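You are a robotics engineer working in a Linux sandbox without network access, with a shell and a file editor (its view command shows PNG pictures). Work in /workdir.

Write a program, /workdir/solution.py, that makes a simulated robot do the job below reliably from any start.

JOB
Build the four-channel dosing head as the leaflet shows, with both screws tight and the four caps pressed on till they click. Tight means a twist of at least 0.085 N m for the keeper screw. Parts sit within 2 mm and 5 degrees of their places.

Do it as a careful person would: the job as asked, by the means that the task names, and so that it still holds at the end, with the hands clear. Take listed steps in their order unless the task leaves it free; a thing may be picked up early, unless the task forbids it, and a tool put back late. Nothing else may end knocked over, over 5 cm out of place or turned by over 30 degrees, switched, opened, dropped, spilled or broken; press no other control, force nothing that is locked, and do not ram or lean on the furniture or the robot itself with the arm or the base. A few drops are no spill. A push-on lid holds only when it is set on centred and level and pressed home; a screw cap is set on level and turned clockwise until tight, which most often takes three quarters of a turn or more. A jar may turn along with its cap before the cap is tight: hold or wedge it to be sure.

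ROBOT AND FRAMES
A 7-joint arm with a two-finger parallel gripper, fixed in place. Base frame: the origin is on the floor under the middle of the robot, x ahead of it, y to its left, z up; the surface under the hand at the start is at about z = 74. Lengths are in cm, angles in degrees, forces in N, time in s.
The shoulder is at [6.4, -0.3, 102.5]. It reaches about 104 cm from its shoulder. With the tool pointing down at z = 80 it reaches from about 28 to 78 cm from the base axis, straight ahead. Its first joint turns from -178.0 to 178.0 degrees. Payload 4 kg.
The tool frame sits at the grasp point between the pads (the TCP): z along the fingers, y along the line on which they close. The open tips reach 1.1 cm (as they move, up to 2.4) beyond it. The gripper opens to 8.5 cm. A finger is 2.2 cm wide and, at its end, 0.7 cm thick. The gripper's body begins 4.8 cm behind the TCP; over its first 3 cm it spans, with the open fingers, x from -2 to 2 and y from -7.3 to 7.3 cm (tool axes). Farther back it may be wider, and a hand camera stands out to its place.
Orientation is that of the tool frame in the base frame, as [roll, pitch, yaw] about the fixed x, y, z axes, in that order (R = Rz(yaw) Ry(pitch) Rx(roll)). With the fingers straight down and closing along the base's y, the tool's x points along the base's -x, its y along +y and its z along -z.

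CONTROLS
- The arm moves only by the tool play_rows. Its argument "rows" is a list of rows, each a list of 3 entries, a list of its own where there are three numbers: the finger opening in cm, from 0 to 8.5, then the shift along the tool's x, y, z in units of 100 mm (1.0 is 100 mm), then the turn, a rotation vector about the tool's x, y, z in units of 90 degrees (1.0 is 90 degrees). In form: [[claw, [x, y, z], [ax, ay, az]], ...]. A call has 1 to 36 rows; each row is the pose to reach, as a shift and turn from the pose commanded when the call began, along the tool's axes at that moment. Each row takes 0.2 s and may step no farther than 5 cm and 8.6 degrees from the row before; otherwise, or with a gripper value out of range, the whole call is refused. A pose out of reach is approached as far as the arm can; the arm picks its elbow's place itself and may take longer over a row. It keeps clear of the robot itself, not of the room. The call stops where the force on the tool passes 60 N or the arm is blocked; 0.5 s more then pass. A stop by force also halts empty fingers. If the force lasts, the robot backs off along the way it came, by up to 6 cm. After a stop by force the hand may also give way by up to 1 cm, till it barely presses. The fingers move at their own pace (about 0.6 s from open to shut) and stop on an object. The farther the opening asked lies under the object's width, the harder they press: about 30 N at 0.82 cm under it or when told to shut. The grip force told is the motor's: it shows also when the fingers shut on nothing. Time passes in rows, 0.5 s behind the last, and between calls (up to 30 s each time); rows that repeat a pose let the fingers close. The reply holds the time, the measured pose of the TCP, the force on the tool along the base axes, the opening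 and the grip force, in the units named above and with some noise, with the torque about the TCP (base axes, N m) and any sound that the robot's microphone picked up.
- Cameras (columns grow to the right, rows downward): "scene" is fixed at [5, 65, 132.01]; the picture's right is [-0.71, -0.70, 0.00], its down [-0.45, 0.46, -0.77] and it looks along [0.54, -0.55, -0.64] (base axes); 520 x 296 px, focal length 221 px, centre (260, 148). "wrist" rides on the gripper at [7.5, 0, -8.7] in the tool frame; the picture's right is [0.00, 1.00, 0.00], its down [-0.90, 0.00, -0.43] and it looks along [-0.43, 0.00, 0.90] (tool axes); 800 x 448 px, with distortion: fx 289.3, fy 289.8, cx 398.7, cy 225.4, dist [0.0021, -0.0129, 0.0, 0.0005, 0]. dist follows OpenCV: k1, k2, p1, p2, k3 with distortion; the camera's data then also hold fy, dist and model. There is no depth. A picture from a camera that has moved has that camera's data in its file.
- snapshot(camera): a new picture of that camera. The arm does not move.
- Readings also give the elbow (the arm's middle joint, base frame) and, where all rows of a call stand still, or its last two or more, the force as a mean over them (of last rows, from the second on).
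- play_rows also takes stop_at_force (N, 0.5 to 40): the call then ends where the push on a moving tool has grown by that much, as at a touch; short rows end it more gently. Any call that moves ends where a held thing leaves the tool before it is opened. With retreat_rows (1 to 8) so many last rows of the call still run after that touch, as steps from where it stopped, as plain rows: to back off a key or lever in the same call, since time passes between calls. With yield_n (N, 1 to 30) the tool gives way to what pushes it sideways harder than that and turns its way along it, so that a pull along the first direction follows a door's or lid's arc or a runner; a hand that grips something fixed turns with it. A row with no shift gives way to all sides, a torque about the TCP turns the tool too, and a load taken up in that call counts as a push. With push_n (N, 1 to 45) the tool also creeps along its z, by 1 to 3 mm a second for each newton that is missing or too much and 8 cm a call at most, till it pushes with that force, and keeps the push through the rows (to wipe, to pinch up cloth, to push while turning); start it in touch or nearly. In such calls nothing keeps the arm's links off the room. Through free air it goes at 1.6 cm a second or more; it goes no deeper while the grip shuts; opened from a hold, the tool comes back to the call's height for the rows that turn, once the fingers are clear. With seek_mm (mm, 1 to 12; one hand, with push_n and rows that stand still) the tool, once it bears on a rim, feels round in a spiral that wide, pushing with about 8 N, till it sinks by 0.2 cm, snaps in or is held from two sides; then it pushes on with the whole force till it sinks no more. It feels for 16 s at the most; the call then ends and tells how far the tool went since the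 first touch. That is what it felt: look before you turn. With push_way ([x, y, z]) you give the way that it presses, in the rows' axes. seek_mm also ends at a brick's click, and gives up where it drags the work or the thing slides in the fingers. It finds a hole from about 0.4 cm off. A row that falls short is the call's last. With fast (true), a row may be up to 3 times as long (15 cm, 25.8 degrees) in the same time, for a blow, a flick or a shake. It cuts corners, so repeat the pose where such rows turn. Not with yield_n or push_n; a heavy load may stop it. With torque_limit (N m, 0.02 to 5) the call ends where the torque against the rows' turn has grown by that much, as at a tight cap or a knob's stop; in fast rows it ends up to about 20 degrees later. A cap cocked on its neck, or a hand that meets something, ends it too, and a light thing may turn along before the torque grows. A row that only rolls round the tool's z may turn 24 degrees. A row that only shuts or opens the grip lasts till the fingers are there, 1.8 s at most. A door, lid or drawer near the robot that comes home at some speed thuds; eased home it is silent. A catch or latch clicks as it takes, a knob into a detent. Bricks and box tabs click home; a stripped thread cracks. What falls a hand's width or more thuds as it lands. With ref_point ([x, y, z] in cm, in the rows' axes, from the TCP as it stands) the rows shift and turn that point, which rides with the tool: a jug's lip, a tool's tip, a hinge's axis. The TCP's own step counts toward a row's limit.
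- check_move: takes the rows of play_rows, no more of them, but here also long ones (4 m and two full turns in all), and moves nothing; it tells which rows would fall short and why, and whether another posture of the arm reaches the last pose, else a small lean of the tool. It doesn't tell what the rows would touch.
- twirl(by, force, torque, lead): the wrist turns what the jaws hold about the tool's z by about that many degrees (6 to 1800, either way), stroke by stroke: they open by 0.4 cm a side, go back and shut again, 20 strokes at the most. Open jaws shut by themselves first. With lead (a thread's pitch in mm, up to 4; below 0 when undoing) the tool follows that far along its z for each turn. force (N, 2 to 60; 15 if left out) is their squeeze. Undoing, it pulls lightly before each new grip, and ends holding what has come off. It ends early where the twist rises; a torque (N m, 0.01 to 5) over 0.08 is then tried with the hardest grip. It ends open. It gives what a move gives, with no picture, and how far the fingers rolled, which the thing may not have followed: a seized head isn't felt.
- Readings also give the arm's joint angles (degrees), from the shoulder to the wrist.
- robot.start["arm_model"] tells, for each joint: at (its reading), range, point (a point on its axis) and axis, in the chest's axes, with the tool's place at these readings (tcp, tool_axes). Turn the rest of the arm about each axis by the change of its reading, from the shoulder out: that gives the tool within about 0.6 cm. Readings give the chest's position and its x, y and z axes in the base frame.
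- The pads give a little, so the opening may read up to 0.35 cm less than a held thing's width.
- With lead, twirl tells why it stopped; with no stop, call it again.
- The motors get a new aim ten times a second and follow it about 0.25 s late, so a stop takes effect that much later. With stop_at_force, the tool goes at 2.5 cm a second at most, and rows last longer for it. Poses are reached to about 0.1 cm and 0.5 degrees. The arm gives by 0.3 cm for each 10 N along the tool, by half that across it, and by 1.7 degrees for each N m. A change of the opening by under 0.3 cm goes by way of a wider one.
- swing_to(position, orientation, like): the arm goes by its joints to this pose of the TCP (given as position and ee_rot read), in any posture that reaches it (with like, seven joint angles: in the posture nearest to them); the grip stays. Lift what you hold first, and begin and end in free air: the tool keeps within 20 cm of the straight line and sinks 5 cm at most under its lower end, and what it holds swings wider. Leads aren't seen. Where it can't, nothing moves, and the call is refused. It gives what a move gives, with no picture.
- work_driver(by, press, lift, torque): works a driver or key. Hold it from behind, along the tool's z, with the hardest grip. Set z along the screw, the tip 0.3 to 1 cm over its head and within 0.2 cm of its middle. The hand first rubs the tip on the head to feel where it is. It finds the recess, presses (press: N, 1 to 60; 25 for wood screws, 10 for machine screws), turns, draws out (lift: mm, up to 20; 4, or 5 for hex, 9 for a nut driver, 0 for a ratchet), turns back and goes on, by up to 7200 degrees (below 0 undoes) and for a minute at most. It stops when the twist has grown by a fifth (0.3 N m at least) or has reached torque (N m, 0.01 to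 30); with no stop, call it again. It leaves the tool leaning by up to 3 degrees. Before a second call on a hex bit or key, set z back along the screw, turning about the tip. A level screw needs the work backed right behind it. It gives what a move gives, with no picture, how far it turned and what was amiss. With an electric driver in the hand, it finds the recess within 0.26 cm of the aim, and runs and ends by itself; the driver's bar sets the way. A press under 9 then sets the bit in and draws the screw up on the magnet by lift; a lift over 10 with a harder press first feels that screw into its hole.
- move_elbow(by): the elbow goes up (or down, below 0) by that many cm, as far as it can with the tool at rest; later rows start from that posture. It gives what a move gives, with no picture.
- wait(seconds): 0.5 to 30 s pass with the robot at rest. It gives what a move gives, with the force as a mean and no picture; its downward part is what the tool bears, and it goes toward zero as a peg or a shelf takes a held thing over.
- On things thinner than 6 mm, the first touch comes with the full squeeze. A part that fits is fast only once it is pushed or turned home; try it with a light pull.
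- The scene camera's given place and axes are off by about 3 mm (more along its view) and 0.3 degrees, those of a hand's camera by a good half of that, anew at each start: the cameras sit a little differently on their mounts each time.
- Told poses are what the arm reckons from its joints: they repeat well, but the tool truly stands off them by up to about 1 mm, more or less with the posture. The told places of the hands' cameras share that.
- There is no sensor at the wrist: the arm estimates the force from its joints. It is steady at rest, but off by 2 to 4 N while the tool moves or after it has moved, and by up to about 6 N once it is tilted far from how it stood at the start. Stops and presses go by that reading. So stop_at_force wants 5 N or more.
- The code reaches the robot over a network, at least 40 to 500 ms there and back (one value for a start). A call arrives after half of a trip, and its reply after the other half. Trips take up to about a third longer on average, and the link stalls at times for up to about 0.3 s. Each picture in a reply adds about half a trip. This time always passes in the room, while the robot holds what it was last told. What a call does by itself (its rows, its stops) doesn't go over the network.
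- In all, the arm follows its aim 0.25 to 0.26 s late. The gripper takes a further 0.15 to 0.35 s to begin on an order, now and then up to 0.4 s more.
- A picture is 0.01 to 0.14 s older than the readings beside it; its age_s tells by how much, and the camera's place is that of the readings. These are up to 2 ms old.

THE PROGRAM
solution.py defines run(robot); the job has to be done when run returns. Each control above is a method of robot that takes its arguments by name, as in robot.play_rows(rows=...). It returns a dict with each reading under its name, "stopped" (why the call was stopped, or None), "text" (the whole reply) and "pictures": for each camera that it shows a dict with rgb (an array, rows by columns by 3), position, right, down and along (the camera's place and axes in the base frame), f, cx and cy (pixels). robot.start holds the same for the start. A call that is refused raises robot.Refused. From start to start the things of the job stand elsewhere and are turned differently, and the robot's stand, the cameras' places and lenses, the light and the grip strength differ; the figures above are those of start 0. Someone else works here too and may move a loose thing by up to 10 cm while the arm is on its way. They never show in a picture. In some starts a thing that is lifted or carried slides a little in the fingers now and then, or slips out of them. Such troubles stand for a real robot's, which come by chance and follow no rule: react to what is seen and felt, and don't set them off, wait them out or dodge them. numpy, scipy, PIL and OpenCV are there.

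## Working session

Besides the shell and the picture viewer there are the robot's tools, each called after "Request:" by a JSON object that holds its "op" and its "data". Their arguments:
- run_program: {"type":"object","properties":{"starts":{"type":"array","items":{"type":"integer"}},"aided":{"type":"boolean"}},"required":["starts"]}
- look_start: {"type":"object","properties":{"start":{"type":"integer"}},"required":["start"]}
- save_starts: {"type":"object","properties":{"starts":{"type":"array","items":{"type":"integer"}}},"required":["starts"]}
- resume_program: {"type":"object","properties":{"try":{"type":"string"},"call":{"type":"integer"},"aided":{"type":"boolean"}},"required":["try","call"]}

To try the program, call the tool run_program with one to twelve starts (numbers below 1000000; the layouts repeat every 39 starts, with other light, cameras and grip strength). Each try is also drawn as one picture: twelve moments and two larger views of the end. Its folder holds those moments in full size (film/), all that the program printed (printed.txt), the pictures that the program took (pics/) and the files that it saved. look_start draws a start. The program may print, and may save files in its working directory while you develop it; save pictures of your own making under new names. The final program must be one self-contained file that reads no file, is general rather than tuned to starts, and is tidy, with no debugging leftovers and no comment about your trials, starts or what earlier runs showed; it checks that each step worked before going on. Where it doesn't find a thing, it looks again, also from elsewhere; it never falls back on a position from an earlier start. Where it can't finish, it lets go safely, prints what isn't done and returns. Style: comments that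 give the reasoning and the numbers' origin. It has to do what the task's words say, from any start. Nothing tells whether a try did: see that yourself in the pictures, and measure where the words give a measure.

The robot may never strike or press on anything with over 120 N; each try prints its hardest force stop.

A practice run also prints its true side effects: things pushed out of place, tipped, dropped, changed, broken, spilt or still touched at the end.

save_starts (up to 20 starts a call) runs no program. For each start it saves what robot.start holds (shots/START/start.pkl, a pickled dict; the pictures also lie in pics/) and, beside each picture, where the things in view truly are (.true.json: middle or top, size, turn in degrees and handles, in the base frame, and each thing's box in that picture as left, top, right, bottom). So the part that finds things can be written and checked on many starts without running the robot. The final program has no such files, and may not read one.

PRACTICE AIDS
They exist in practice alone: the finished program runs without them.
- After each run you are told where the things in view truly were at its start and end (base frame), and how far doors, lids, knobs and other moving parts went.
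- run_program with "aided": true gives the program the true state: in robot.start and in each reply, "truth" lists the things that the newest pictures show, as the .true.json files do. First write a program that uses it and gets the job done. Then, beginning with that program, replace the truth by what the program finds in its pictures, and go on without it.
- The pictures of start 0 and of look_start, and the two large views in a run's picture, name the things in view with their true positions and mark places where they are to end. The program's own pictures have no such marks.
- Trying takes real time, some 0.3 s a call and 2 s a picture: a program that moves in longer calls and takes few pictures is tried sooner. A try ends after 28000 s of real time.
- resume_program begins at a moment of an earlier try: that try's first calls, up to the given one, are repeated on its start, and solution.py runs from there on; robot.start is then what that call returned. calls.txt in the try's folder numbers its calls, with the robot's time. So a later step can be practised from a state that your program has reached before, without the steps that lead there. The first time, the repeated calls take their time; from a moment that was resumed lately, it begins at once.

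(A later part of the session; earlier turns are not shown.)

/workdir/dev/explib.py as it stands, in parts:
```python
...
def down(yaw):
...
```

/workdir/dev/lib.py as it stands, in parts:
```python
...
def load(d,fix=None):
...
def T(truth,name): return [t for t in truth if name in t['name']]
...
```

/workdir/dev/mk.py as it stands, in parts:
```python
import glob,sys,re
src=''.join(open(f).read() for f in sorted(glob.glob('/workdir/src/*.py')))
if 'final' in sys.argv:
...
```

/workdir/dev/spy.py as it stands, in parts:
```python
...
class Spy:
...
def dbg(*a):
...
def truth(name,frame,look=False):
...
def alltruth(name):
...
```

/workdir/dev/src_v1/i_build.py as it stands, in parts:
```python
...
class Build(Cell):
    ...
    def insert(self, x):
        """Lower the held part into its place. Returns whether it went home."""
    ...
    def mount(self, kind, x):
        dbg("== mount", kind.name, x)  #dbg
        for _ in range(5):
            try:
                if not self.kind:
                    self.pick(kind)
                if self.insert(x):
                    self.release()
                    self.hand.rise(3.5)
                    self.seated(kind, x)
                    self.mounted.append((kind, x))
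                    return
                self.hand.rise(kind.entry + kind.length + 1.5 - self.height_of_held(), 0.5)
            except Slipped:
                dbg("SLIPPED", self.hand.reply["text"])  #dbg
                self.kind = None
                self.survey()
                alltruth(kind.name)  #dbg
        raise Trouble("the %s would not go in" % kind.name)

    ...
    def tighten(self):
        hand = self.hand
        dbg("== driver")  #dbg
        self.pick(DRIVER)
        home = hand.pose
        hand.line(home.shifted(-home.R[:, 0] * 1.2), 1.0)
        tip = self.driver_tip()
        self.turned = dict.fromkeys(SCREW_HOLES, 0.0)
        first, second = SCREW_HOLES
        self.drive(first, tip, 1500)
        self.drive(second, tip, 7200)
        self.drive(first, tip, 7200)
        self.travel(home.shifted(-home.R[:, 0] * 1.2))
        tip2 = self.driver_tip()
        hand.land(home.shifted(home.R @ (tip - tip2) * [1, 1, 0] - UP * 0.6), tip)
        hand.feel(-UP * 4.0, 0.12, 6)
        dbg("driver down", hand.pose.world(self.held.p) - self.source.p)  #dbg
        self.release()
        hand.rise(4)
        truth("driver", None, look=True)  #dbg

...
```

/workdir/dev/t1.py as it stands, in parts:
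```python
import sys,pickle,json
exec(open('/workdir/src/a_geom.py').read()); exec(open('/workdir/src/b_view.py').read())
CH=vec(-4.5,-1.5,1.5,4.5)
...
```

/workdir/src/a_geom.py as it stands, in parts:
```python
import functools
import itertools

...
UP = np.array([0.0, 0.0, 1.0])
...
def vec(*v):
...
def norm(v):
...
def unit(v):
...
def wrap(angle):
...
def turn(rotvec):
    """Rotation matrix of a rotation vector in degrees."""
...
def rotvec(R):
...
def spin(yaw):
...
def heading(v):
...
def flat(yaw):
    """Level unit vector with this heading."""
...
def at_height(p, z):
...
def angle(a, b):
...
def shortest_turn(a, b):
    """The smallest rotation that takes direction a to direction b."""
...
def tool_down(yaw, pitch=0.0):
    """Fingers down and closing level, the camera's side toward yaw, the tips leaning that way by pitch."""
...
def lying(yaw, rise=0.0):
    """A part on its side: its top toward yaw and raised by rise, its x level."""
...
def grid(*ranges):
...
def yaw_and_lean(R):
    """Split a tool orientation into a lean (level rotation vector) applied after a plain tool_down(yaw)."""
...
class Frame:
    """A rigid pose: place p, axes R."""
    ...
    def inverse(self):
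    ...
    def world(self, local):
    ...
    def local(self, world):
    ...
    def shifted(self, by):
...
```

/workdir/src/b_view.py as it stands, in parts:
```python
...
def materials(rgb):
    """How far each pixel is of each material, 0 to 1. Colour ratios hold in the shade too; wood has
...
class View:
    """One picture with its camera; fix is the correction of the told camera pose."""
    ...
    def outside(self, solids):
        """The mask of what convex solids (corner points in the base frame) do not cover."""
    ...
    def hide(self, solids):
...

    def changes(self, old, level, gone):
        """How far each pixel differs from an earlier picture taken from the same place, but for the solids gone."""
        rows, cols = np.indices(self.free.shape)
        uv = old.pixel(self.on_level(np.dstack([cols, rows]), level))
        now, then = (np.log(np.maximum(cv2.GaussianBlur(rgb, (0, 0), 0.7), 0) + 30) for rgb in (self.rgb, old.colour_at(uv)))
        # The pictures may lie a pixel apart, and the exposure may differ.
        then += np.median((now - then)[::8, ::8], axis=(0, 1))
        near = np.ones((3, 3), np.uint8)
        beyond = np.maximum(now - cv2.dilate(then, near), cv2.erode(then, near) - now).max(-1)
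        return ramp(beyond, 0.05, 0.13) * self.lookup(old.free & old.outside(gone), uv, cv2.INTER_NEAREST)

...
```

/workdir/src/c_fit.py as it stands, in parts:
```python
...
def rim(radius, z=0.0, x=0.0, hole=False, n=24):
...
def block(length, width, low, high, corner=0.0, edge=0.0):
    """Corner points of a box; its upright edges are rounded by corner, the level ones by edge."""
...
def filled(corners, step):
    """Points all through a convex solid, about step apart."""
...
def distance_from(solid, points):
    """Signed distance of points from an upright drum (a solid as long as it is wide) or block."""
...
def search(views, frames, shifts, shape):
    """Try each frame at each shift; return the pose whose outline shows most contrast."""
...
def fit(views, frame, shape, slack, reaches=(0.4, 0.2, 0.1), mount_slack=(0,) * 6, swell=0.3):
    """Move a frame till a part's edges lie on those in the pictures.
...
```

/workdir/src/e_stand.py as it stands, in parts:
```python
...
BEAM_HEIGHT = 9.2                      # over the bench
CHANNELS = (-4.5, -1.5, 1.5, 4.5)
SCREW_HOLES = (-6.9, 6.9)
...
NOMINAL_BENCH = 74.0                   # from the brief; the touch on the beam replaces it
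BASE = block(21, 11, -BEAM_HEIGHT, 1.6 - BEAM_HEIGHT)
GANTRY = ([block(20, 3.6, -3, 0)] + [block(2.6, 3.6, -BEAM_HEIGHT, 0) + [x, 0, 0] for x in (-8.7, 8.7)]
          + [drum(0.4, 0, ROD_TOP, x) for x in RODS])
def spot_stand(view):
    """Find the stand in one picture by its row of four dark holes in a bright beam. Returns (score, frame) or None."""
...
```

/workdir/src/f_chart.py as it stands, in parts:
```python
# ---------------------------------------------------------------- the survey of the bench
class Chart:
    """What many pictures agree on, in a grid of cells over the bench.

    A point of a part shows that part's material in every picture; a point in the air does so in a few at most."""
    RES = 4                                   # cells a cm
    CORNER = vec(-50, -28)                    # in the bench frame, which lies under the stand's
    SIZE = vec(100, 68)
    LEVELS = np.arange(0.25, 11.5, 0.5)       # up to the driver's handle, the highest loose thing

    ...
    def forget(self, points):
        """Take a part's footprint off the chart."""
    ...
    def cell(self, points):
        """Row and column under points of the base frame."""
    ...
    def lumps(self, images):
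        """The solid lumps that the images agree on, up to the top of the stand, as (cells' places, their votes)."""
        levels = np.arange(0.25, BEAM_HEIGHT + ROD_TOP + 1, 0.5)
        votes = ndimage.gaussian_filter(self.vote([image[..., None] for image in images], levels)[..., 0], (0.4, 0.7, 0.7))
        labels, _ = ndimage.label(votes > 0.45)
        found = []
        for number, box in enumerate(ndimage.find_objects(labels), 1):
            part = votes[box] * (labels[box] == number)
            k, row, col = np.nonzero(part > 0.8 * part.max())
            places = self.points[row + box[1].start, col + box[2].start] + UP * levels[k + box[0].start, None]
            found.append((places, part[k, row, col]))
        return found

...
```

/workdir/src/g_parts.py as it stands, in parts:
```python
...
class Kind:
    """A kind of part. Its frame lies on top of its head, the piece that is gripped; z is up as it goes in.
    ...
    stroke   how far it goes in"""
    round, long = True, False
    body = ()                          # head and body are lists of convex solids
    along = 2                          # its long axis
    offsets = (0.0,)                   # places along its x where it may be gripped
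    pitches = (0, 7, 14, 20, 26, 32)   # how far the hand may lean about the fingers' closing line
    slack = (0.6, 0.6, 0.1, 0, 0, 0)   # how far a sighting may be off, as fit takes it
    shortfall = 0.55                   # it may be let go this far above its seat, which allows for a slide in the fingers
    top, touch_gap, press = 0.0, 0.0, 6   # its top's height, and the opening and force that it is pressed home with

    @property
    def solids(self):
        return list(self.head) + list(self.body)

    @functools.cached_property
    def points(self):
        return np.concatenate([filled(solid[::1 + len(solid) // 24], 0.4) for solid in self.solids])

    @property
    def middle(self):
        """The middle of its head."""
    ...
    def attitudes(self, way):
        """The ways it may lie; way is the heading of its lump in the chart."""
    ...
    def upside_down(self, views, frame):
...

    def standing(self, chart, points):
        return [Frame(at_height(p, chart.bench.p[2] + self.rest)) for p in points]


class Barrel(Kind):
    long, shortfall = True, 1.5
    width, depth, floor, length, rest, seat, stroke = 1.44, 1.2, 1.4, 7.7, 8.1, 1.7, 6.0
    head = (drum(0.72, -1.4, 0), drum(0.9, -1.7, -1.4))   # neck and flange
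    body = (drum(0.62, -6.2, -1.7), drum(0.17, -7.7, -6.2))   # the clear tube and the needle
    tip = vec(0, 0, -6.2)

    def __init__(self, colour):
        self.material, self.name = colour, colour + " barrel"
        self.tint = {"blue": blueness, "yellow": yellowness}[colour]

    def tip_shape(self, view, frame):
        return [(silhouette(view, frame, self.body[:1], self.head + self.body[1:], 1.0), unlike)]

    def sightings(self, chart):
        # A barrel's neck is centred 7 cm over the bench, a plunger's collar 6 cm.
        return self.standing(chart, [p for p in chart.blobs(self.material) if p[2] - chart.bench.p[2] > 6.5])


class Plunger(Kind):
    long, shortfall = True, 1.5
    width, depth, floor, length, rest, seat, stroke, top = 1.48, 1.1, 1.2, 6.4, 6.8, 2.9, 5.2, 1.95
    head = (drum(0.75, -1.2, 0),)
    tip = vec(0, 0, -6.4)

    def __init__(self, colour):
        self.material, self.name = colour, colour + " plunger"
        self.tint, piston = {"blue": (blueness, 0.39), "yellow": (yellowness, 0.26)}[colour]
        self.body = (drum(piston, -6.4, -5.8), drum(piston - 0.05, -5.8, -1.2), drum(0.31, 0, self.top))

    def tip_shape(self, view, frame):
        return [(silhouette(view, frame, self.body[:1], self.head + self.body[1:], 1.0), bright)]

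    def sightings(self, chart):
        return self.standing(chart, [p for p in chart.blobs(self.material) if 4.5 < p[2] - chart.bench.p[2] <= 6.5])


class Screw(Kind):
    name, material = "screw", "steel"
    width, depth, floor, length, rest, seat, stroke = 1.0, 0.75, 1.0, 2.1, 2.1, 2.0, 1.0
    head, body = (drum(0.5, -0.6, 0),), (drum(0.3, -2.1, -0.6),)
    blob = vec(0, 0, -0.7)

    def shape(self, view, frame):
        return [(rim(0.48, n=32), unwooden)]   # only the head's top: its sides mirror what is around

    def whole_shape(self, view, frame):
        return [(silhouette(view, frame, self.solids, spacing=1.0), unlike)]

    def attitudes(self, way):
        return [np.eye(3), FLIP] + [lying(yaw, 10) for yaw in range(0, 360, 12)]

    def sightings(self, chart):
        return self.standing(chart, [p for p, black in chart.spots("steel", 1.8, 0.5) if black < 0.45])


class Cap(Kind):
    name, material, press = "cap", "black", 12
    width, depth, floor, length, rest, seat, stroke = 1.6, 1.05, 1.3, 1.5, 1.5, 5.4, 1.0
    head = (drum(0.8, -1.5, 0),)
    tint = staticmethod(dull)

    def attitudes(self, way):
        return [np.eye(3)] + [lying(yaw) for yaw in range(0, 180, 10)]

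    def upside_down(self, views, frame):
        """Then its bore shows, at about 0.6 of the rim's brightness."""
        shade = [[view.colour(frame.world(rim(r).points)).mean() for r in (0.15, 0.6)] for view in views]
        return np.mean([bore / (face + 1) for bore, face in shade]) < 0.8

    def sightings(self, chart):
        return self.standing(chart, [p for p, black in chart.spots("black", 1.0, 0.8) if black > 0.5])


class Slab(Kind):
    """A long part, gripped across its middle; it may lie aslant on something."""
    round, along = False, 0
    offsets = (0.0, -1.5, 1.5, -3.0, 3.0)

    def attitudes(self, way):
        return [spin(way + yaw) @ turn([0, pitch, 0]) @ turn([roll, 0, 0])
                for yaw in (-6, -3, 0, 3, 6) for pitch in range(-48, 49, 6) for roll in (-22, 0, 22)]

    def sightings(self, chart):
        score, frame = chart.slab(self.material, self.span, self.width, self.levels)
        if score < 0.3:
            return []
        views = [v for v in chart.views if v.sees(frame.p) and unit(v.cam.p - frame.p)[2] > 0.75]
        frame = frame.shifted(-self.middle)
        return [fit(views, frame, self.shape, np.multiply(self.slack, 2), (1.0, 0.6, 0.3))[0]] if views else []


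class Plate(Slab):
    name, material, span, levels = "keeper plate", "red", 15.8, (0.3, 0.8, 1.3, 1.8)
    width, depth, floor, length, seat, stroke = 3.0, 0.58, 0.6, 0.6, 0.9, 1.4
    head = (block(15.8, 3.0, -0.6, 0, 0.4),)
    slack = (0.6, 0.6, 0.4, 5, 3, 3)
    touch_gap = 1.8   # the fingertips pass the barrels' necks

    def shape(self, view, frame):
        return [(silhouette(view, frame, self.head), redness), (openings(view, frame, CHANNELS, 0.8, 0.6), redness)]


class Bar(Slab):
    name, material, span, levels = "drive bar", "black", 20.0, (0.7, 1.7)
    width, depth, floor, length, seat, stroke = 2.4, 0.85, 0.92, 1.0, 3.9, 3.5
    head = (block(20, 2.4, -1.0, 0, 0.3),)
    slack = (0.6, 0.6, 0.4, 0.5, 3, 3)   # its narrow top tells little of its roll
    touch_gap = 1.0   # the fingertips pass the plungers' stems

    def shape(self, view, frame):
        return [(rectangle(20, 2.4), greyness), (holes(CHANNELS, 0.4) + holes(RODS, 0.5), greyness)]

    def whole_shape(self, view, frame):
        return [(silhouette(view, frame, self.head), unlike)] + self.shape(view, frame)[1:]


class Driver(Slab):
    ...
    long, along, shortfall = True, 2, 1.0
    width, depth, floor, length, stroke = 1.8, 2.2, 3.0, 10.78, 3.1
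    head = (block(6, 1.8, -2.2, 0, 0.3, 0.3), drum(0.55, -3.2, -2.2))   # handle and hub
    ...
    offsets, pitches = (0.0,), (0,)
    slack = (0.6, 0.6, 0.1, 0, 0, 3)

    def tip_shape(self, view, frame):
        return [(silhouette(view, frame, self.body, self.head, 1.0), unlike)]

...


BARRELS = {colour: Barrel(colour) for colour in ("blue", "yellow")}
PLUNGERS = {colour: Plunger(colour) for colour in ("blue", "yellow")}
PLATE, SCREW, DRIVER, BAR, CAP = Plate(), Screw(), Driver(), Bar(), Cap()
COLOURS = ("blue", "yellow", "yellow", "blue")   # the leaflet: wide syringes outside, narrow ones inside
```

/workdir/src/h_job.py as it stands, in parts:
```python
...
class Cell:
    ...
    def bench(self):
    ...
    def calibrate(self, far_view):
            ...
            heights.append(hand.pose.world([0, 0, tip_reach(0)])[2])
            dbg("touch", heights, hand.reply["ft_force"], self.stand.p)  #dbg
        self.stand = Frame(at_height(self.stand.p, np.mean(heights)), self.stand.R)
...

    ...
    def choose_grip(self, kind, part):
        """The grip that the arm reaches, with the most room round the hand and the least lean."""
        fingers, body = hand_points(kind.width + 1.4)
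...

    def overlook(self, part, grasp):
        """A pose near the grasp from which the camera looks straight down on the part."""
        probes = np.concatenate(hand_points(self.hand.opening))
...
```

View /workdir/v/a.png

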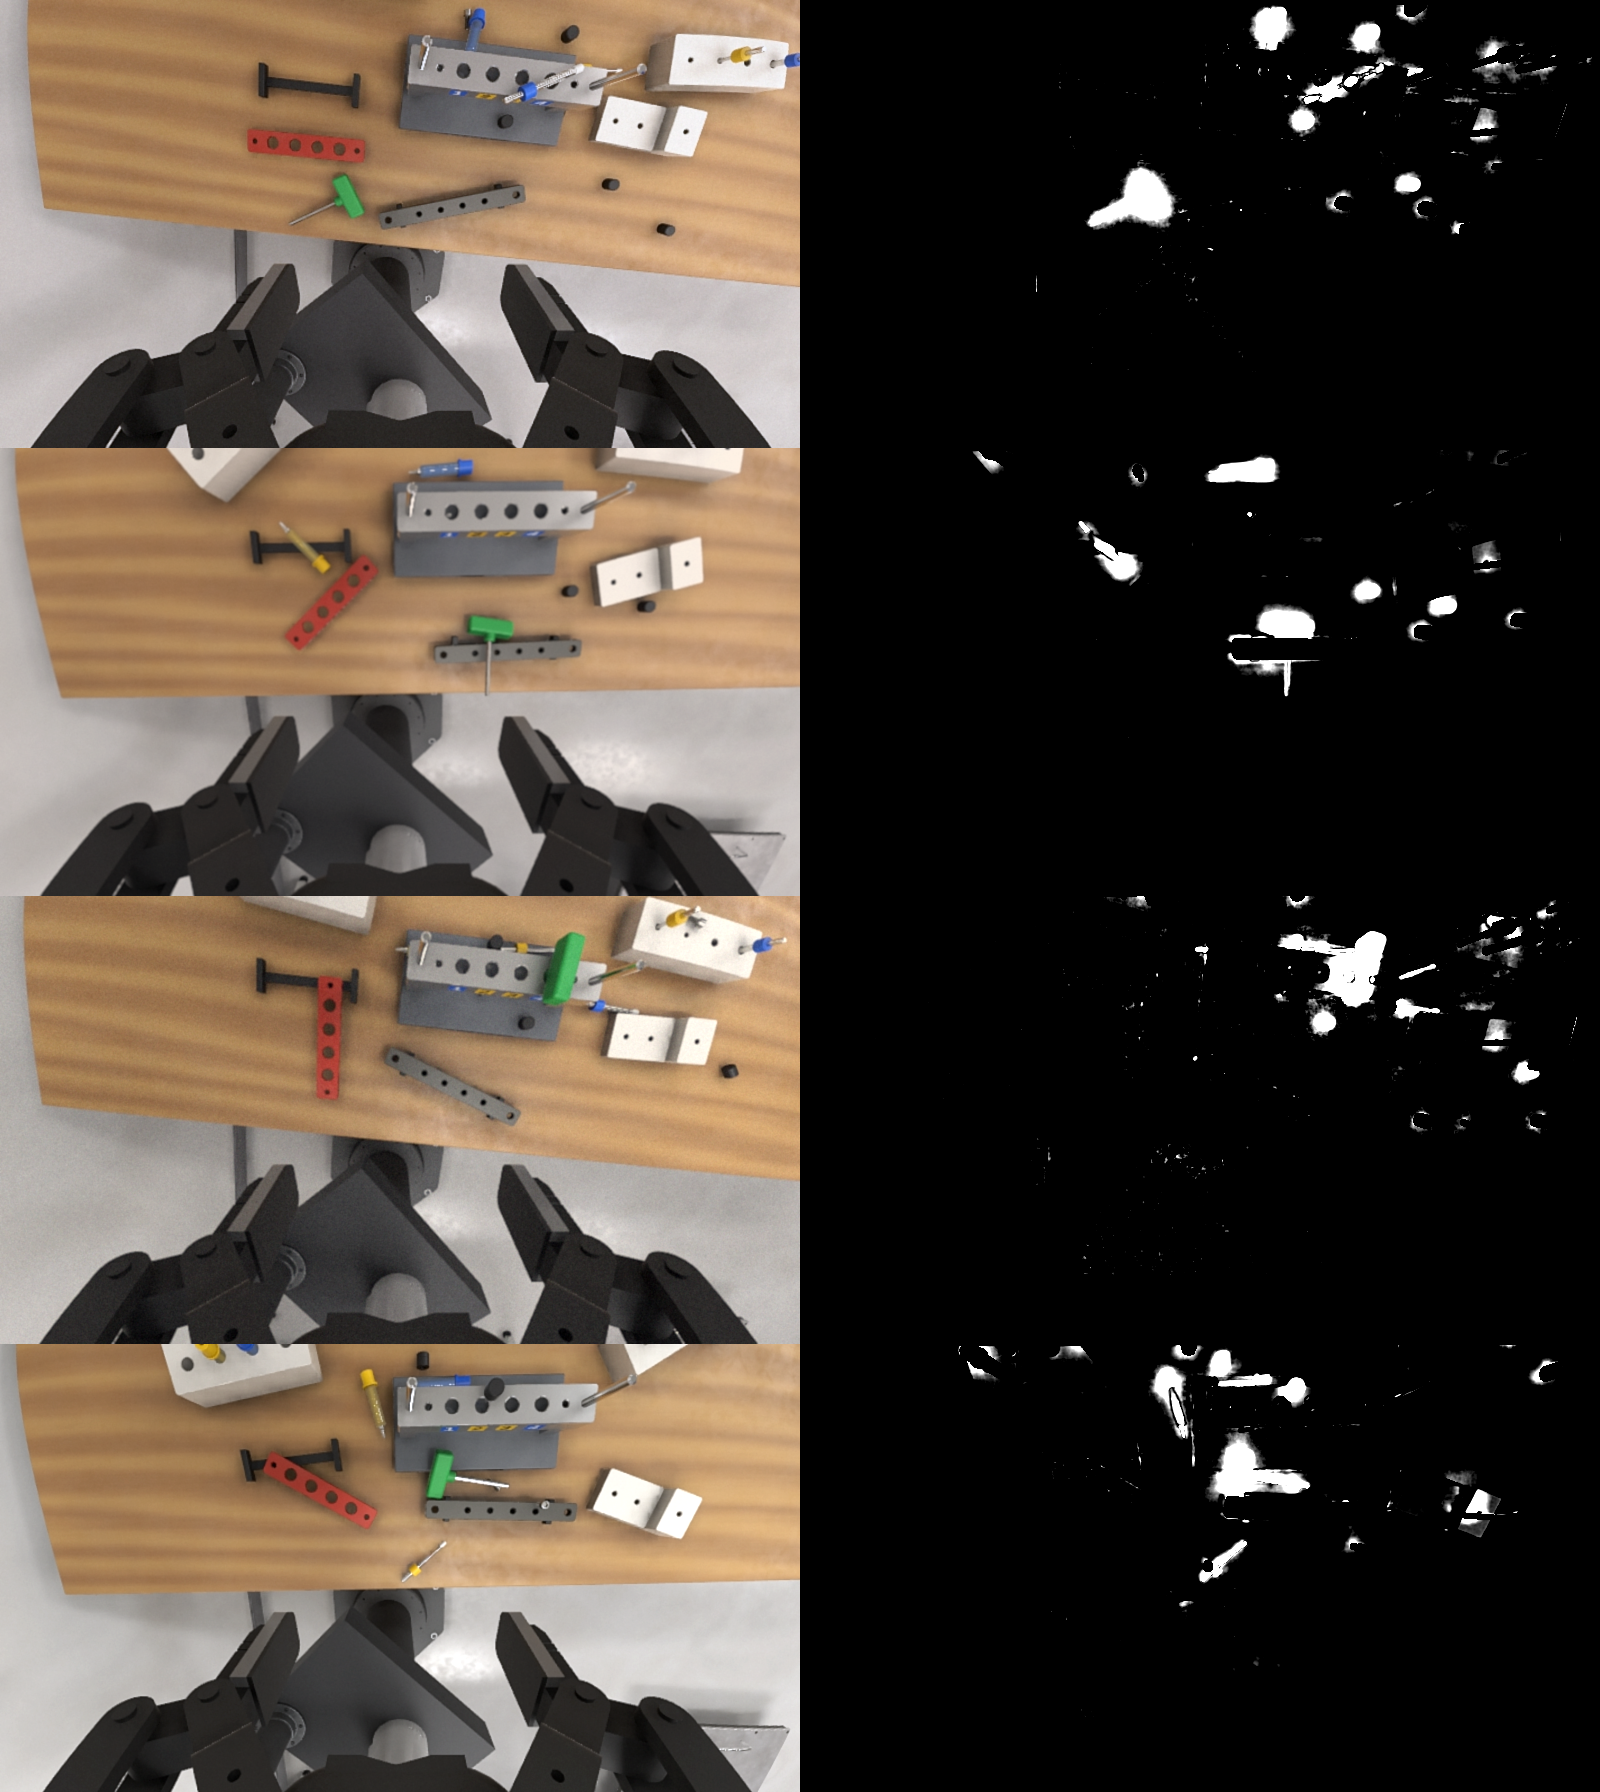

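```bash
cd /workdir; grep -l work_driver dev/e*.py; grep -n -B8 -A8 work_driver dev/$(grep -l work_driver dev/e*.py | xargs ls -t | head -1 | xargs basename) | cut -c1-200 | head -50; for d in runs/01[0-5]_start0; do grep -h -i -E "driver|recess|twist" $d/printed.txt | cut -c1-260 | head -7; done | head -30; grep -h pressed runs/019*/log.txt | cut -c1-100 | head -8; grep -h "heard" runs/019*/log.txt | cut -c18-70 | sort | uniq -c
```

```text
dev/e7.py
dev/e8.py
10-    tip=vec(0,0,85.3-74.35)
11-    T=h.pose@Frame(tip,FLIP)
12-    f,q=fit([v],T,lambda v,f:[(silhouette(v,f,[drum(.23,0,6)],[block(6,1.8,8.55,10.7)]),dark)],[.3,.3,0,0,0,0],(.3,.15,.1)); tip=h.pose.local(f.p); print('tip',tip,q)
13-    for k,sx in enumerate((6.9,-6.9)):
14-        R=tool_down(S.yaw+90)
15-        goal=Frame(at_height(S.world([sx,0,0]),85.25+.5)-R@tip,R)
16-        h.travel(goal.shifted(UP*2),103); land(h,goal,tip,3); h.st('over'); tr(h.snap('drv_over%d'%k),'keeper screw','driver')
17-        for j in range(5):
18:            r=h.do('work_driver',by=7200,press=10,lift=5,torque=0.15); h.st('worked'); print(r['stopped'],r['joint angles'],h.pose.world(tip))
19-            tr(h.snap('drv_done%d_%d'%(k,j)),'keeper screw','plate')
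20-            if r['stopped']: break
   > stopped: the bit has found no recess
['mean force', 'joint angles', 'elbow', 'chest position', 'chest axes', 'turned', 'truth', 'pictures'] the bit has found no recess [-3.1, 52.6, -74.7, 76.6, 49.4, 87.9, 93.0]
   > stopped: the twist has grown
 the twist has grown [25.5, 33.7, -34.4, 84.5, 20.0, 67.7, -80.6]
   > stopped: the twist has grown
the twist has grown [15.4, 33.9, -25.0, 81.1, 14.3, 68.0, -113.1] [49.90988274 25.81138977 84.18901406]
   > stopped: the twist has grown
the twist has grown [38.7, 29.7, -11.5, 84.9, 5.9, 65.6, -140.9] [40.11631979 35.51978662 84.46870764]
 594 c319 p118 pressed 0.05 [0.4, -0.4, 1.7] False
 635 c344 p126 pressed 0.04 [-0.4, -0.8, 4.2] False
 683 c371 p134 pressed 0.03 [0.8, -1.6, 3.0] False
 777 c425 p154 pressed -0.01 [0.2, -1.1, 11.6] False
 675 c354 p129 pressed -0.0 [-0.7, -0.6, 10.7] False
 717 c378 p137 pressed -0.01 [-2.4, -0.2, 11.3] False
 761 c403 p145 pressed -0.01 [-4.3, -0.8, 9.0] False
 803 c428 p153 pressed -0.0 [-3.9, -1.9, 9.1] False
      1 
     14  > play_rows heard: snap
      4  > play_rows heard: snap / stops so far: 1, the harde
      1  > play_rows heard: thud
      2  > play_rows heard: thud / stopped in row 17: the hel
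      1  > play_rows heard: thud / stopped in row 8: the held
      1  > play_rows heard: thud / stopped in row 9: the held
      1  > play_rows the tool went since the first touch: [-0
      1  > play_rows the tool went since the first touch: [0.
```

```bash
cd /workdir; python - <<'EOF'
import glob,re,collections
D=collections.defaultdict(list)
for f in sorted(glob.glob('runs/01[89]*/log.txt')):
    k=None
    for l in open(f):
        if '== mount' in l: k=l.split()[-2]
        m=re.search(r' (down|seek) (-?[\d.]+)',l)
        if m: D[k].append(m.group(1)[0]+m.group(2))
for k,v in D.items(): print(k,' '.join(v))
EOF
```

```text
barrel d-0.01 d0.32 d0.48 d5.04 d0.69 d5.27 d2.49 d5.28 d0.68 d0.76 d0.72 d0.67 d0.64 d0.1 d0.13 d-0.04 d0.13 d0.03 d0.02 d0.02 d0.06 d0.04 d0.0 d0.14 d4.35 s0.04 d0.03 d4.39 s0.01 d0.01 d0.01 d0.1 d1.12 s0.04 d0.04 d0.05 d4.38 s1.76 d0.02 d4.36 s0.01 d0.01 d0.02 d-0.02 d0.04 d0.01 d0.02 d0.01 d-0.01 d-0.02 d0.05 d-0.02 d0.03 d4.44 s0.07 d0.07 d0.02 d4.37 s0.02 d0.02 d0.64 s0.02 d0.02 d0.42
plate d1.55 d0.12 d0.17 d0.11 d1.49 s0.14 d0.13 d0.03 d0.17 d1.55 s0.16 d0.16 d0.19
screw d0.14 d0.07 d0.02 d-0.03 d-0.03 d-0.06 d0.87 s0.05 d0.04 d0.09 d0.05 d0.01 d0.05 d0.0 d0.05 d0.08 d0.0 d0.09
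plunger d0.15 d-0.07 d-0.06 d-0.17 d0.09 d0.1 d-0.06 d-0.07 d-0.08 d-0.1 d-0.07 d-0.12 d-0.11 d5.17 s-0.09 d-0.09 d-0.11 d-0.12 d-0.11 d-0.1 d-0.1 d-0.12 d-0.1 d-0.14 d-0.09 d-0.16 d5.16 s3.16 d3.05 d5.17 s2.68 d2.1 d4.99 s3.09 d2.98 d4.91 s4.75 d4.76 d4.73 s4.58 d4.54 d5.31 s4.96 d4.92 d-0.31 d5.01 s0.03 d0.02 d-0.08 d-0.08
bar d0.1 d0.02 d3.45 s0.14 d0.14 d0.1 d0.36 d-0.07
cap d0.6 d-0.14 d-0.01 d-0.12 d0.12 d0.02 d0.07 d0.05 d0.0 d0.07 d0.1 d0.13 d0.02 d0.01 d-0.02 d-0.01 d0.05 d0.03 d0.01 d-0.02 d0.01 d0.7 s-0.01 d-0.01 d0.04 d-0.01 d0.71 s-0.0 d-0.0
```

```bash
cd /workdir; cat > src/d_hand.py <<'EOF'


# ---------------------------------------------------------------- the arm and its hand
CAMERA = vec(7.5, 0.0, -8.7)                   # its place in the tool frame
UPPER_ARM, FOREARM, WRIST = 42.1, 31.4, 31.0   # from the arm model: shoulder-elbow, elbow-wrist, wrist-TCP
WIDE_OPEN = 8.5
HALF_PAD = 1.1                                 # half a finger's width


class Trouble(Exception):
    """A step went wrong in a way that another attempt may put right."""


class Unfinished(Exception):
    """A step cannot be done."""


def tip_reach(gap):
    """How far the fingertips stand beyond the TCP: they swing on links, from 2.4 cm shut to 1.1 cm open."""
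    return np.sqrt(5.7 ** 2 - (gap / 2 - 0.6) ** 2) - 3.3


def hand_solids(gap):
    """Convex solids (corner points in the tool frame) round the fingers and the palm, as the camera shows them."""
    y, z = gap / 2, tip_reach(gap)
    profiles = [(HALF_PAD, [(y, z), (y + 0.7, z), (y + 0.7, z - 3.8), (y, z - 3.8)]),
                (1.0, [(y + 0.6, z - 0.9), (y + 1.25, z - 0.9), (y + 1.3, z - 4.0), (y + 0.6, z - 4.0)]),
                (1.3, [(y + 0.1, z - 3.6), (y + 1.5, z - 3.4), (y + 3.6, z - 4.1), (7.6, -6.5), (0.9, -6.5)]),
                (2.0, [(0.0, -4.8), (y / 2 + 5.2, -4.8), (7.3, -7.8), (0.0, -7.8)])]
    return [np.array([[x, side * y, z] for x in (-half, half) for y, z in profile])
            for half, profile in profiles for side in (-1, 1)]


@functools.lru_cache(maxsize=None)
def finger_points(gap):
    return np.concatenate([filled(solid, 0.6) for solid in hand_solids(gap)[:4]])


@functools.lru_cache(maxsize=None)
def body_points(gap):
    """Points all over the hand behind its fingers: knuckles, palm, camera, camera module and wrist."""
    boxes = [grid((5.2, 9.8), (-2.3, 2.3), (-6.6, -11.0)), grid((4.5, 10.0), (-4.5, 4.5), (-13.0, -18.0))]
    return np.concatenate([filled(solid, 1.3) for solid in hand_solids(gap)[4:] + boxes]
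                          + [rim(4.6, z, n=16).points for z in range(-8, -38, -2)])


def hand_points(gap):
    return np.r_[finger_points(round(gap, 1)), body_points(round(gap, 1))]


def camera_at(eye, yaw, pitch=0.0):
    R = tool_down(yaw, pitch)
    return Frame(eye - R @ CAMERA, R)


def straight(start, goal, step):
    """Poses along a straight line, as far apart as rows may be (8.6 degrees) or step."""
    twist = rotvec(start.R.T @ goal.R)
    n = int(np.ceil(max(norm(goal.p - start.p) / step, norm(twist) / 7.5, 1)))
    return [Frame(start.p + (goal.p - start.p) * k / n, start.R @ turn(twist * k / n)) for k in range(1, n + 1)]


class Hand:
    def __init__(self, robot):
        self.robot, self.reply = robot, robot.start
        self.shoulder = robot.start["chest position"] + vec(robot.start["arm_model"]["point"][0][0], 0, 0)
        self.opening = WIDE_OPEN
        self.holding = False
        self.fix = None   # how the camera truly sits on its mount

    @property
    def pose(self):
        return Frame(self.reply["position"], Rotation.from_euler("xyz", self.reply["ee_rot"], degrees=True).as_matrix())

    @property
    def gap(self):
        return self.reply["finger_gap"]

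    def call(self, control, **arguments):
        """Use a control. Returns why it was cut short, or None."""
        try:
            self.reply = getattr(self.robot, control)(**arguments)
        except self.robot.Refused as refusal:
            raise Trouble("%s was refused: %s" % (control, refusal))
        stopped = self.reply["stopped"]
        if self.holding and "left the tool" in (stopped or ""):
            self.reply = self.robot.wait(seconds=1.0)   # emptied fingers need a moment to shut
        if self.holding and self.gap < 0.15:
            self.holding = False
            raise Trouble("the part slipped out of the fingers")
        return stopped

    def look(self):
        view = View(self.robot.snapshot(camera="wrist")["pictures"]["wrist"], self.fix)
        view.hide([self.pose.world(solid) for solid in hand_solids(self.gap)])
        return view

    def bearing(self, p):
        return heading(p - self.shoulder)

    def posture(self, pose):
        """The seven joint angles for a pose with the elbow straight up, or None if the elbow would be near a stop."""
        wrist = pose.world([0, 0, -WRIST]) - self.shoulder
        span, out = norm(wrist), flat(heading(wrist))
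        if not 28 < span < 71.5:
            return None
        rise = np.arcsin(wrist[2] / span)
        upper, lower = (rise + side * np.arccos((span ** 2 + a ** 2 - b ** 2) / (2 * span * a))
                        for side, a, b in ((1, UPPER_ARM, FOREARM), (-1, FOREARM, UPPER_ARM)))
        forearm, left = out * np.cos(lower) + UP * np.sin(lower), np.cross(UP, out)
        x, _, z = pose.R.T
        hinge = np.cross(forearm, z)
        return [heading(wrist), 90 - np.degrees(upper), 0.0, np.degrees(upper - lower),
                heading([hinge @ left, -z @ left]), angle(forearm, z), heading([x @ np.cross(z, hinge), x @ hinge])]

    def reaches(self, pose):
        """Whether the arm gets there with its wrist joints clear of their stops (117 and 175) and of lying in line."""
        q = self.posture(pose)
        return q is not None and abs(q[4]) < 100 and 20 < q[5] < 108 and abs(q[6]) < 160

    def within_reach(self, pose):
        """The pose, its fingers leaned outward (or inward) just as far as the arm needs to get there."""
        axis = np.cross(flat(self.bearing(pose.p)), UP)
        leaned = (Frame(pose.p, turn(axis * lean * side) @ pose.R) for lean in range(0, 45, 4) for side in (1, -1))
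        return next((q for q in leaned if self.reaches(q)), pose)

    def arc(self, start, goal):
        """Poses from start to goal round the shoulder, along which the wrist never rolls through its stop."""
        def polar(pose, roll):
            yaw, lean = yaw_and_lean(pose.R)
            bearing = self.bearing(pose.p)
            twist = roll + wrap(yaw - bearing - roll)
            return np.r_[norm((pose.p - self.shoulder)[:2]), bearing, pose.p[2], twist, spin(-bearing) @ lean]

        def pose_at(c):
            return Frame(at_height(self.shoulder + c[0] * flat(c[1]), c[2]), turn(spin(c[1]) @ c[4:]) @ tool_down(c[1] + c[3]))

        a, b = polar(start, self.reply["joint angles"][6]), polar(goal, (self.posture(goal) or [0])[-1])
        fine = [pose_at(a + (b - a) * f) for f in np.linspace(0, 1, 9)]
        rows = max(max(norm(q.p - p.p) / 3.0, norm(rotvec(p.R.T @ q.R)) / 7.5) for p, q in zip(fine, fine[1:]))
        return [pose_at(a + (b - a) * f) for f in np.linspace(0, 1, int(np.ceil(8 * rows)) + 2)]

    def play(self, poses, **options):
        """Go through poses, one row each. Returns why the call was cut short, or None."""
        here = self.pose
        rows = [[self.opening, (here.local(q.p) / 10).tolist(), (rotvec(here.R.T @ q.R) / 90).tolist()] for q in poses]
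        return self.call("play_rows", rows=rows, **options)

    def follow(self, poses):
        """Go through free air."""
        for first in range(0, len(poses), 36):
            batch = poses[first:first + 36]
            stopped = self.play(batch)
            if stopped or norm(self.pose.p - batch[-1].p) > 1.0:
                raise Trouble("a move fell short: %s" % stopped)

    def line(self, goal, step=2.5):
        self.follow(straight(self.pose, goal, step) + [goal])

    def rise(self, by, step=2.0):
        self.line(self.pose.shifted(UP * by), step)

    def feel(self, way, step, force):
        """Move by way till something pushes back with force; returns whether it did.

        A stop comes 0.25 s late and the arm gives 0.3 cm for 10 N, so each 0.1 cm of step adds 4 N."""
        poses = straight(self.pose, self.pose.shifted(way), step)
        return any(self.play(poses[first:first + 36], stop_at_force=force) for first in range(0, len(poses), 36))

    def land(self, goal, point, tolerance=0.05):
        """Come down on a pose so that a point of the tool is within tolerance of its place, sideways.

        Friction in the joints leaves up to 1 mm, the same each time for the same approach; so it is repeated."""
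        lead = UP + 0.25 * np.cross(UP, flat(self.bearing(goal.p)))
        aim = goal
        for _ in range(3):
            self.follow(straight(self.pose, aim.shifted(lead), 2.0) + [aim.shifted(lead * f) for f in (1, 0.7, 0.4, 0.15, 0, 0)])
            error = goal.world(point) - self.pose.world(point)
            if norm(error[:2]) < tolerance:
                break
            aim = Frame(self.pose.p + 0.6 * error, self.pose.R)

    def straighten(self, goal):
        """Swing by the joints to a pose, with the elbow straight up."""
        angles = Rotation.from_matrix(goal.R).as_euler("xyz", degrees=True)
        self.call("swing_to", position=goal.p.tolist(), orientation=angles.tolist(), like=list(map(float, self.posture(goal))))

    def open(self, opening):
        self.opening, self.holding = opening, False
        self.play([self.pose] * 3)

    def grip(self):
        """Shut the fingers with their full force. Returns whether they hold something."""
        self.open(0.0)
        self.holding = self.gap > 0.2
        return self.holding
EOF
cat > /tmp/tq.py <<'EOF'
import sys; sys.path.insert(0,'/workdir/dev')
from lib import *
import re
class R: pass
r=R(); r.start=pickle.load(open(glob.glob('/workdir/shots/*/start.pkl')[0],'rb')); h=Hand(r)
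print(h.reply['joint angles'],np.array(h.posture(h.pose)))
am=r.start['arm_model']
def fk(q):
    F=Frame(am['tcp'],np.array(am['tool_axes']).T)
    for i in range(6,-1,-1):
        Rr=turn(np.array(am['axis'][i])*(q[i]-am['at'][i])); p=np.array(am['point'][i]); F=Frame(p+Rr@(F.p-p),Rr@F.R)
    return F.shifted(r.start['chest position'])
for yaw,pitch,p in ((30,0,(50,30,80)),(100,55,(50,30,77)),(-60,-40,(45,30,86)),(200,50,(40,20,77))):
    g=Frame(p,tool_down(yaw,pitch)); q=h.posture(g)
    if q: f=fk(q); print(np.array(q),f.p-g.p,rotvec(f.R.T@g.R))
print(len(finger_points(2.0)),len(body_points(2.0)))
EOF
python /tmp/tq.py
```

```text
[-23.2, 16.5, -57.3, 81.5, 13.8, 89.4, 146.8] [ 19.13   9.32   0.    82.72   0.03  87.87 160.86]
[34.28 45.35  0.   86.77  0.   47.88 -4.28] [-0.07  0.12  0.01] [-0. -0. -0.]
[  5.88  59.75   0.    97.21 -71.17  59.68 153.12] [ 0.02  0.07 -0.01] [-0. -0.  0.]
[ 14.58  43.97   0.    93.18 -43.8   63.55 -47.07] [0.01 0.1  0.02] [-0.  0.  0.]
[ 26.53  68.95   0.    62.2   -5.06  98.63 175.03] [-0.01  0.14  0.  ] [-0.  0.  0.]
200 741
```

```bash
cd /workdir; git init -q 2>/dev/null; rm -f src/h_job.py src/i_build.py
cat > src/h_cell.py <<'EOF'


# ---------------------------------------------------------------- finding the way about the bench
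TRAVEL = 17.5   # over the bench: 2 cm above the stand's rods, the highest thing but the leaflet
CARRY = 5.0     # above any small part, wherever it may have been put since the survey
GOOD_FIT = 0.6  # the share of an outline that must lie on edges; a true fit has 0.8 or more, a false one under 0.4


class Cell:
    """The arm at its bench: where things are, and how to get about between them."""
    STEP = 0.3
    AROUND_STAND = np.moveaxis(np.mgrid[-15:15.1:STEP, -9:9.1:STEP, -9.3:10:STEP], 0, -1)

    def __init__(self, robot):
        self.hand = Hand(robot)
        self.stand = self.bench = self.chart = None
        self.reference = []            # the pictures of an earlier survey, to tell what has moved
        self.mounted = []              # the solids of what is on the stand, in its frame
        self.kind = self.held = None   # what was last gripped, and its frame in the tool's
        self.stand_distance = np.inf
        self.add_to_stand([BASE] + GANTRY)

    def add_to_stand(self, solids):
        for solid in solids:
            distance = distance_from(solid, self.AROUND_STAND.reshape(-1, 3)).reshape(self.AROUND_STAND.shape[:3])
            self.stand_distance = np.minimum(self.stand_distance, distance)

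    def on_stand(self, solids):
        return [self.stand.world(solid) for solid in solids]

    def floor_under(self, point):
        """The height of the bench, or of the stand's base, under a point."""
        x, y, _ = np.abs(self.stand.local(point))
        return self.bench.p[2] + BASE_HEIGHT * (x < BASE[:, 0].max() and y < BASE[:, 1].max())

    def stand_clearance(self, points):
        cells = (self.stand.local(points) - self.AROUND_STAND[0, 0, 0]) / self.STEP
        return ndimage.map_coordinates(self.stand_distance, cells.T, order=1, mode="nearest")

    def clearance(self, points):
        """How far points are from anything that stands on the bench."""
        return np.minimum(self.stand_clearance(points), self.chart.clearance(points) if self.chart else np.inf)

    def room(self, points):
        """How near the nearest of these points comes to anything, the bench included."""
        return min(self.clearance(points).min(), points[:, 2].min() - self.bench.p[2])

    def crowding(self, pose, gap):
        """A cost for the hand in a pose: under 1 with room to spare, over TOO_TIGHT where it may touch something."""
        fingers, body = pose.world(finger_points(round(gap, 1))), pose.world(body_points(round(gap, 1)))
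        return (10 * max(1.5 - self.room(body), 0) ** 2 + 60 * max(0.05 - self.stand_clearance(fingers).min(), 0)
                + 40 * (np.maximum(0.8 - self.clearance(fingers), 0) ** 2).mean())

    def probes(self):
        """Points all over the hand and what it holds, in the tool frame."""
        hand = self.hand
        points = hand_points(max(hand.gap, hand.opening))
        return np.r_[points, self.held.world(self.kind.points)] if hand.holding else points

    def travel(self, goal):
        """Up, across with 1.5 cm to spare, and down to a pose. Parts are carried no higher than need be."""
        hand, probes = self.hand, self.probes()

        def above(pose, height):
            z = self.bench.p[2] + height - (probes @ pose.R.T)[:, 2].min()
            return hand.within_reach(Frame(at_height(pose.p, max(z, pose.p[2])), pose.R))

        for height in np.arange(CARRY if hand.holding else TRAVEL, 32, 1.5):
            start, end = above(hand.pose, height), above(goal, height)
            across = [start] + hand.arc(start, end) + [end]
            if all(self.room(q.world(probes)) > 1.5 for q in across):
                break
        hand.follow(straight(hand.pose, start, 3.0) + across + straight(end, goal, 2.5) + [goal])

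    def way_out(self, pose, probes, ways):
        """Of the shifts out of a tight place, the shortest with room on it and straight up from its end; and that room."""
        def room(way):
            shifts = [way * f for f in (0.3, 0.6, 1.0)] + [way + UP * z for z in np.arange(1.0, 16, 1.5)]
            reached = self.hand.reaches(pose.shifted(way))
            return min([0.8] + [self.clearance(pose.world(probes) + shift).min() for shift in shifts]) - 2 * (not reached)

        way = max(ways, key=lambda way: room(way) - 0.02 * norm(way))
        return way, room(way)

    def find_stand(self):
        """Sweep the bench from well above till the stand shows; returns the picture that shows it."""
        hand = self.hand
        hand.line(Frame(at_height(hand.pose.p, max(hand.pose.p[2], 108)), hand.pose.R))
        for k, (radius, bearing) in enumerate([(58, 30), (58, -10), (58, 70), (58, -50), (46, 10), (46, 50), (46, -30)]):
            pose = camera_at(at_height(hand.shoulder + radius * flat(bearing), 117), bearing, 5)
            if k == 0:
                hand.straighten(pose)
            else:
                hand.follow(hand.arc(hand.pose, pose) + [pose])
            view = hand.look()
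            found = spot_stand(view)
            if found:
                stand, agree = fit([view], found[1], bare_beam_shape, (0.5, 0.5, 0, 0, 0, 2))
                if agree > GOOD_FIT:
                    away = stand.R[:, 1] @ (stand.p - hand.shoulder) > 0
                    self.stand = stand if away else Frame(stand.p, stand.R @ spin(180))
                    self.bench = self.stand.shifted(-UP * BEAM_HEIGHT)
                    return view
        raise Trouble("the stand is nowhere to be seen")

    def calibrate(self):
        """Touch the beam for its height, and learn from pictures all round it how the camera sits on its mount."""
        hand, views = self.hand, [self.find_stand()]
        for yaw in (55, 235):
            self.travel(Frame(self.stand.p + UP * 11, tool_down(self.stand.yaw + yaw)))
            views.append(hand.look())
        self.stand = fit(views, self.stand, bare_beam_shape, (0.5, 0.5, 0.3, 0, 0, 2))[0]
        hand.open(0)
        heights = []
        for yaw in (180, 0):
            # The camera lies along the beam, as it does for most parts; it clears the rods by 2 cm.
            self.travel(Frame(self.stand.p + UP * (tip_reach(0) + 1.0), tool_down(self.stand.yaw + yaw)))
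            views.append(hand.look())
            if not hand.feel(-UP * 1.8, 0.06, 5):
                raise Trouble("the beam is not where it seemed to be")
            heights.append(hand.pose.world([0, 0, tip_reach(0)])[2])
        self.stand = Frame(at_height(self.stand.p, np.mean(heights)), self.stand.R)
        self.stand, agree = fit(views, self.stand, bare_beam_shape, (1, 1, 0, 0, 0, 2), (0.45, 0.2, 0.12), (0.2,) * 6)
        if agree < GOOD_FIT or np.ptp(heights) > 0.25:
            raise Trouble("the pictures and touches of the stand do not agree")
        self.bench = self.stand.shifted(-UP * BEAM_HEIGHT)
        hand.fix = views[0].told.inverse() @ views[0].cam
        dbg("STATE", [self.stand.p.tolist(), self.stand.yaw, hand.fix.p.tolist(), rotvec(hand.fix.R).tolist()], round(agree, 2), np.ptp(heights))  #dbg

    def survey(self, shift=0.0):
        """Chart the bench from two rows of viewpoints, 41 cm over it; shift moves the viewpoints."""
        hand, views = self.hand, []
        hand.opening = WIDE_OPEN
        for x, y in ((-4, 13), (-26, 13), (-28, -9), (-10, -9), (12, -9), (34, -9), (36, 13), (18, 13)):
            eye = self.bench.world([x + shift, y + shift, 41])
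            poses = [camera_at(eye, hand.bearing(eye), pitch) for pitch in range(12, 60, 4)]
            self.travel(next((q for q in poses if hand.reaches(q)), poses[-1]))
            views.append(hand.look())
        hand.call("move_elbow", by=30)   # the elbow strays sideways over many moves
        self.chart = Chart(views, self.bench, self.on_stand(GANTRY + self.mounted))

    def take_stock(self):
        self.survey()
        self.reference = self.chart.views

    def look_at_beam(self):
        view = self.hand.look()
        view.hide(self.on_stand(self.mounted))
        if self.hand.holding:
            view.hide([(self.hand.pose @ self.held).world(solid) for solid in self.kind.solids])
        return view

    def stand_from_here(self):
        """Measure the stand from where the arm now is, which takes out the arm's own error there."""
        shape = beam_shape if self.mounted else bare_beam_shape
        stand, agree = fit([self.look_at_beam()], self.stand, shape, (0.2, 0.2, 0, 0, 0, 0.5), (0.3, 0.15, 0.1))
        dbg("stand", round(agree, 2), self.stand.local(stand.p), round(stand.yaw - self.stand.yaw, 2))  #dbg
        return stand if agree > GOOD_FIT else None

    def relocate_stand(self):
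        """The stand is loose and may have been shifted: look for it anew, from over both ends of the beam."""
        hand, views = self.hand, []
        for side in (-1, 1):
            eye = self.stand.world([side * 5, 0, 30])
            self.travel(hand.within_reach(camera_at(eye, self.stand.yaw + 90 * (1 - side), 10)))
            views.append(self.look_at_beam())
        slack = (0.4, 0.4, 0, 0, 0, 1.5)
        stand, agree = fit(views, self.stand, beam_shape, slack, (0.5, 0.25, 0.15))
        if agree < GOOD_FIT:
            near = np.arange(-10, 10.1, 0.4)
            turned = [Frame(self.stand.p, self.stand.R @ spin(yaw)) for yaw in range(-30, 31, 2)]
            stand, agree = fit(views, search(views, turned, grid(near, near, [0]), beam_shape), beam_shape, slack)
        dbg("relocated", round(agree, 2), self.stand.local(stand.p), round(stand.yaw - self.stand.yaw, 2))  #dbg
        if agree > GOOD_FIT:
            self.stand = stand
EOF
cat > src/i_handle.py <<'EOF'


# ---------------------------------------------------------------- picking up and putting down
MARGIN = 1.2      # the fingers open this much wider than what they take or leave
TOO_TIGHT = 8.0   # the crowding of a hand whose body is 0.6 cm from something


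class Handler(Cell):
    def __init__(self, robot):
        super().__init__(robot)
        self.source = None      # where the last upright part was taken from
        self.head_seen = None   # how its head showed in the fingers before it was lifted
        self.taken = []         # the places that have been emptied since the last survey

    def grasp_pose(self, kind, part, yaw, pitch, offset):
        """The tool's pose for a grip given in the part's frame, and how far it had to be raised to clear the floor."""
        R = part.R @ tool_down(yaw, pitch)
        # The pads square a slab that is rolled by up to 11 degrees against them, so the hand can stay more level.
        R = R @ turn([-np.clip(np.degrees(np.arcsin(R[2, 1])), -8, 8) * np.sign(R[2, 2]), 0, 0])
        depth = min(kind.depth, kind.floor - HALF_PAD * abs(np.sin(np.radians(pitch))))   # a leaning tip dips with one corner
        tips = part.world([offset, 0, -depth])
        lowest = tips[2] - np.abs(R[2, :2]) @ [HALF_PAD, (kind.width + MARGIN) / 2 + 0.7]
        raised = max(self.floor_under(tips) + 0.03 - lowest, 0)
        return Frame(tips + UP * raised - R[:, 2] * tip_reach(kind.width), R), raised

    def choose_grip(self, kind, part):
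        """The grip that the arm reaches, with the most room round the hand and the least lean."""
        hand, costs = self.hand, {}
        for yaw, pitch, offset in itertools.product(range(0, 360, 10 if kind.round else 180), kind.pitches, kind.offsets):
            pose, raised = self.grasp_pose(kind, part, yaw, pitch, offset)
            over_rod = pitch > 15 and offset * flat(yaw)[0] < 0   # on the stand, such a hand would lean onto a rod
            if hand.reaches(pose) and hand.reaches(pose.shifted(UP * max(kind.stroke + 1, 4))) and not over_rod:
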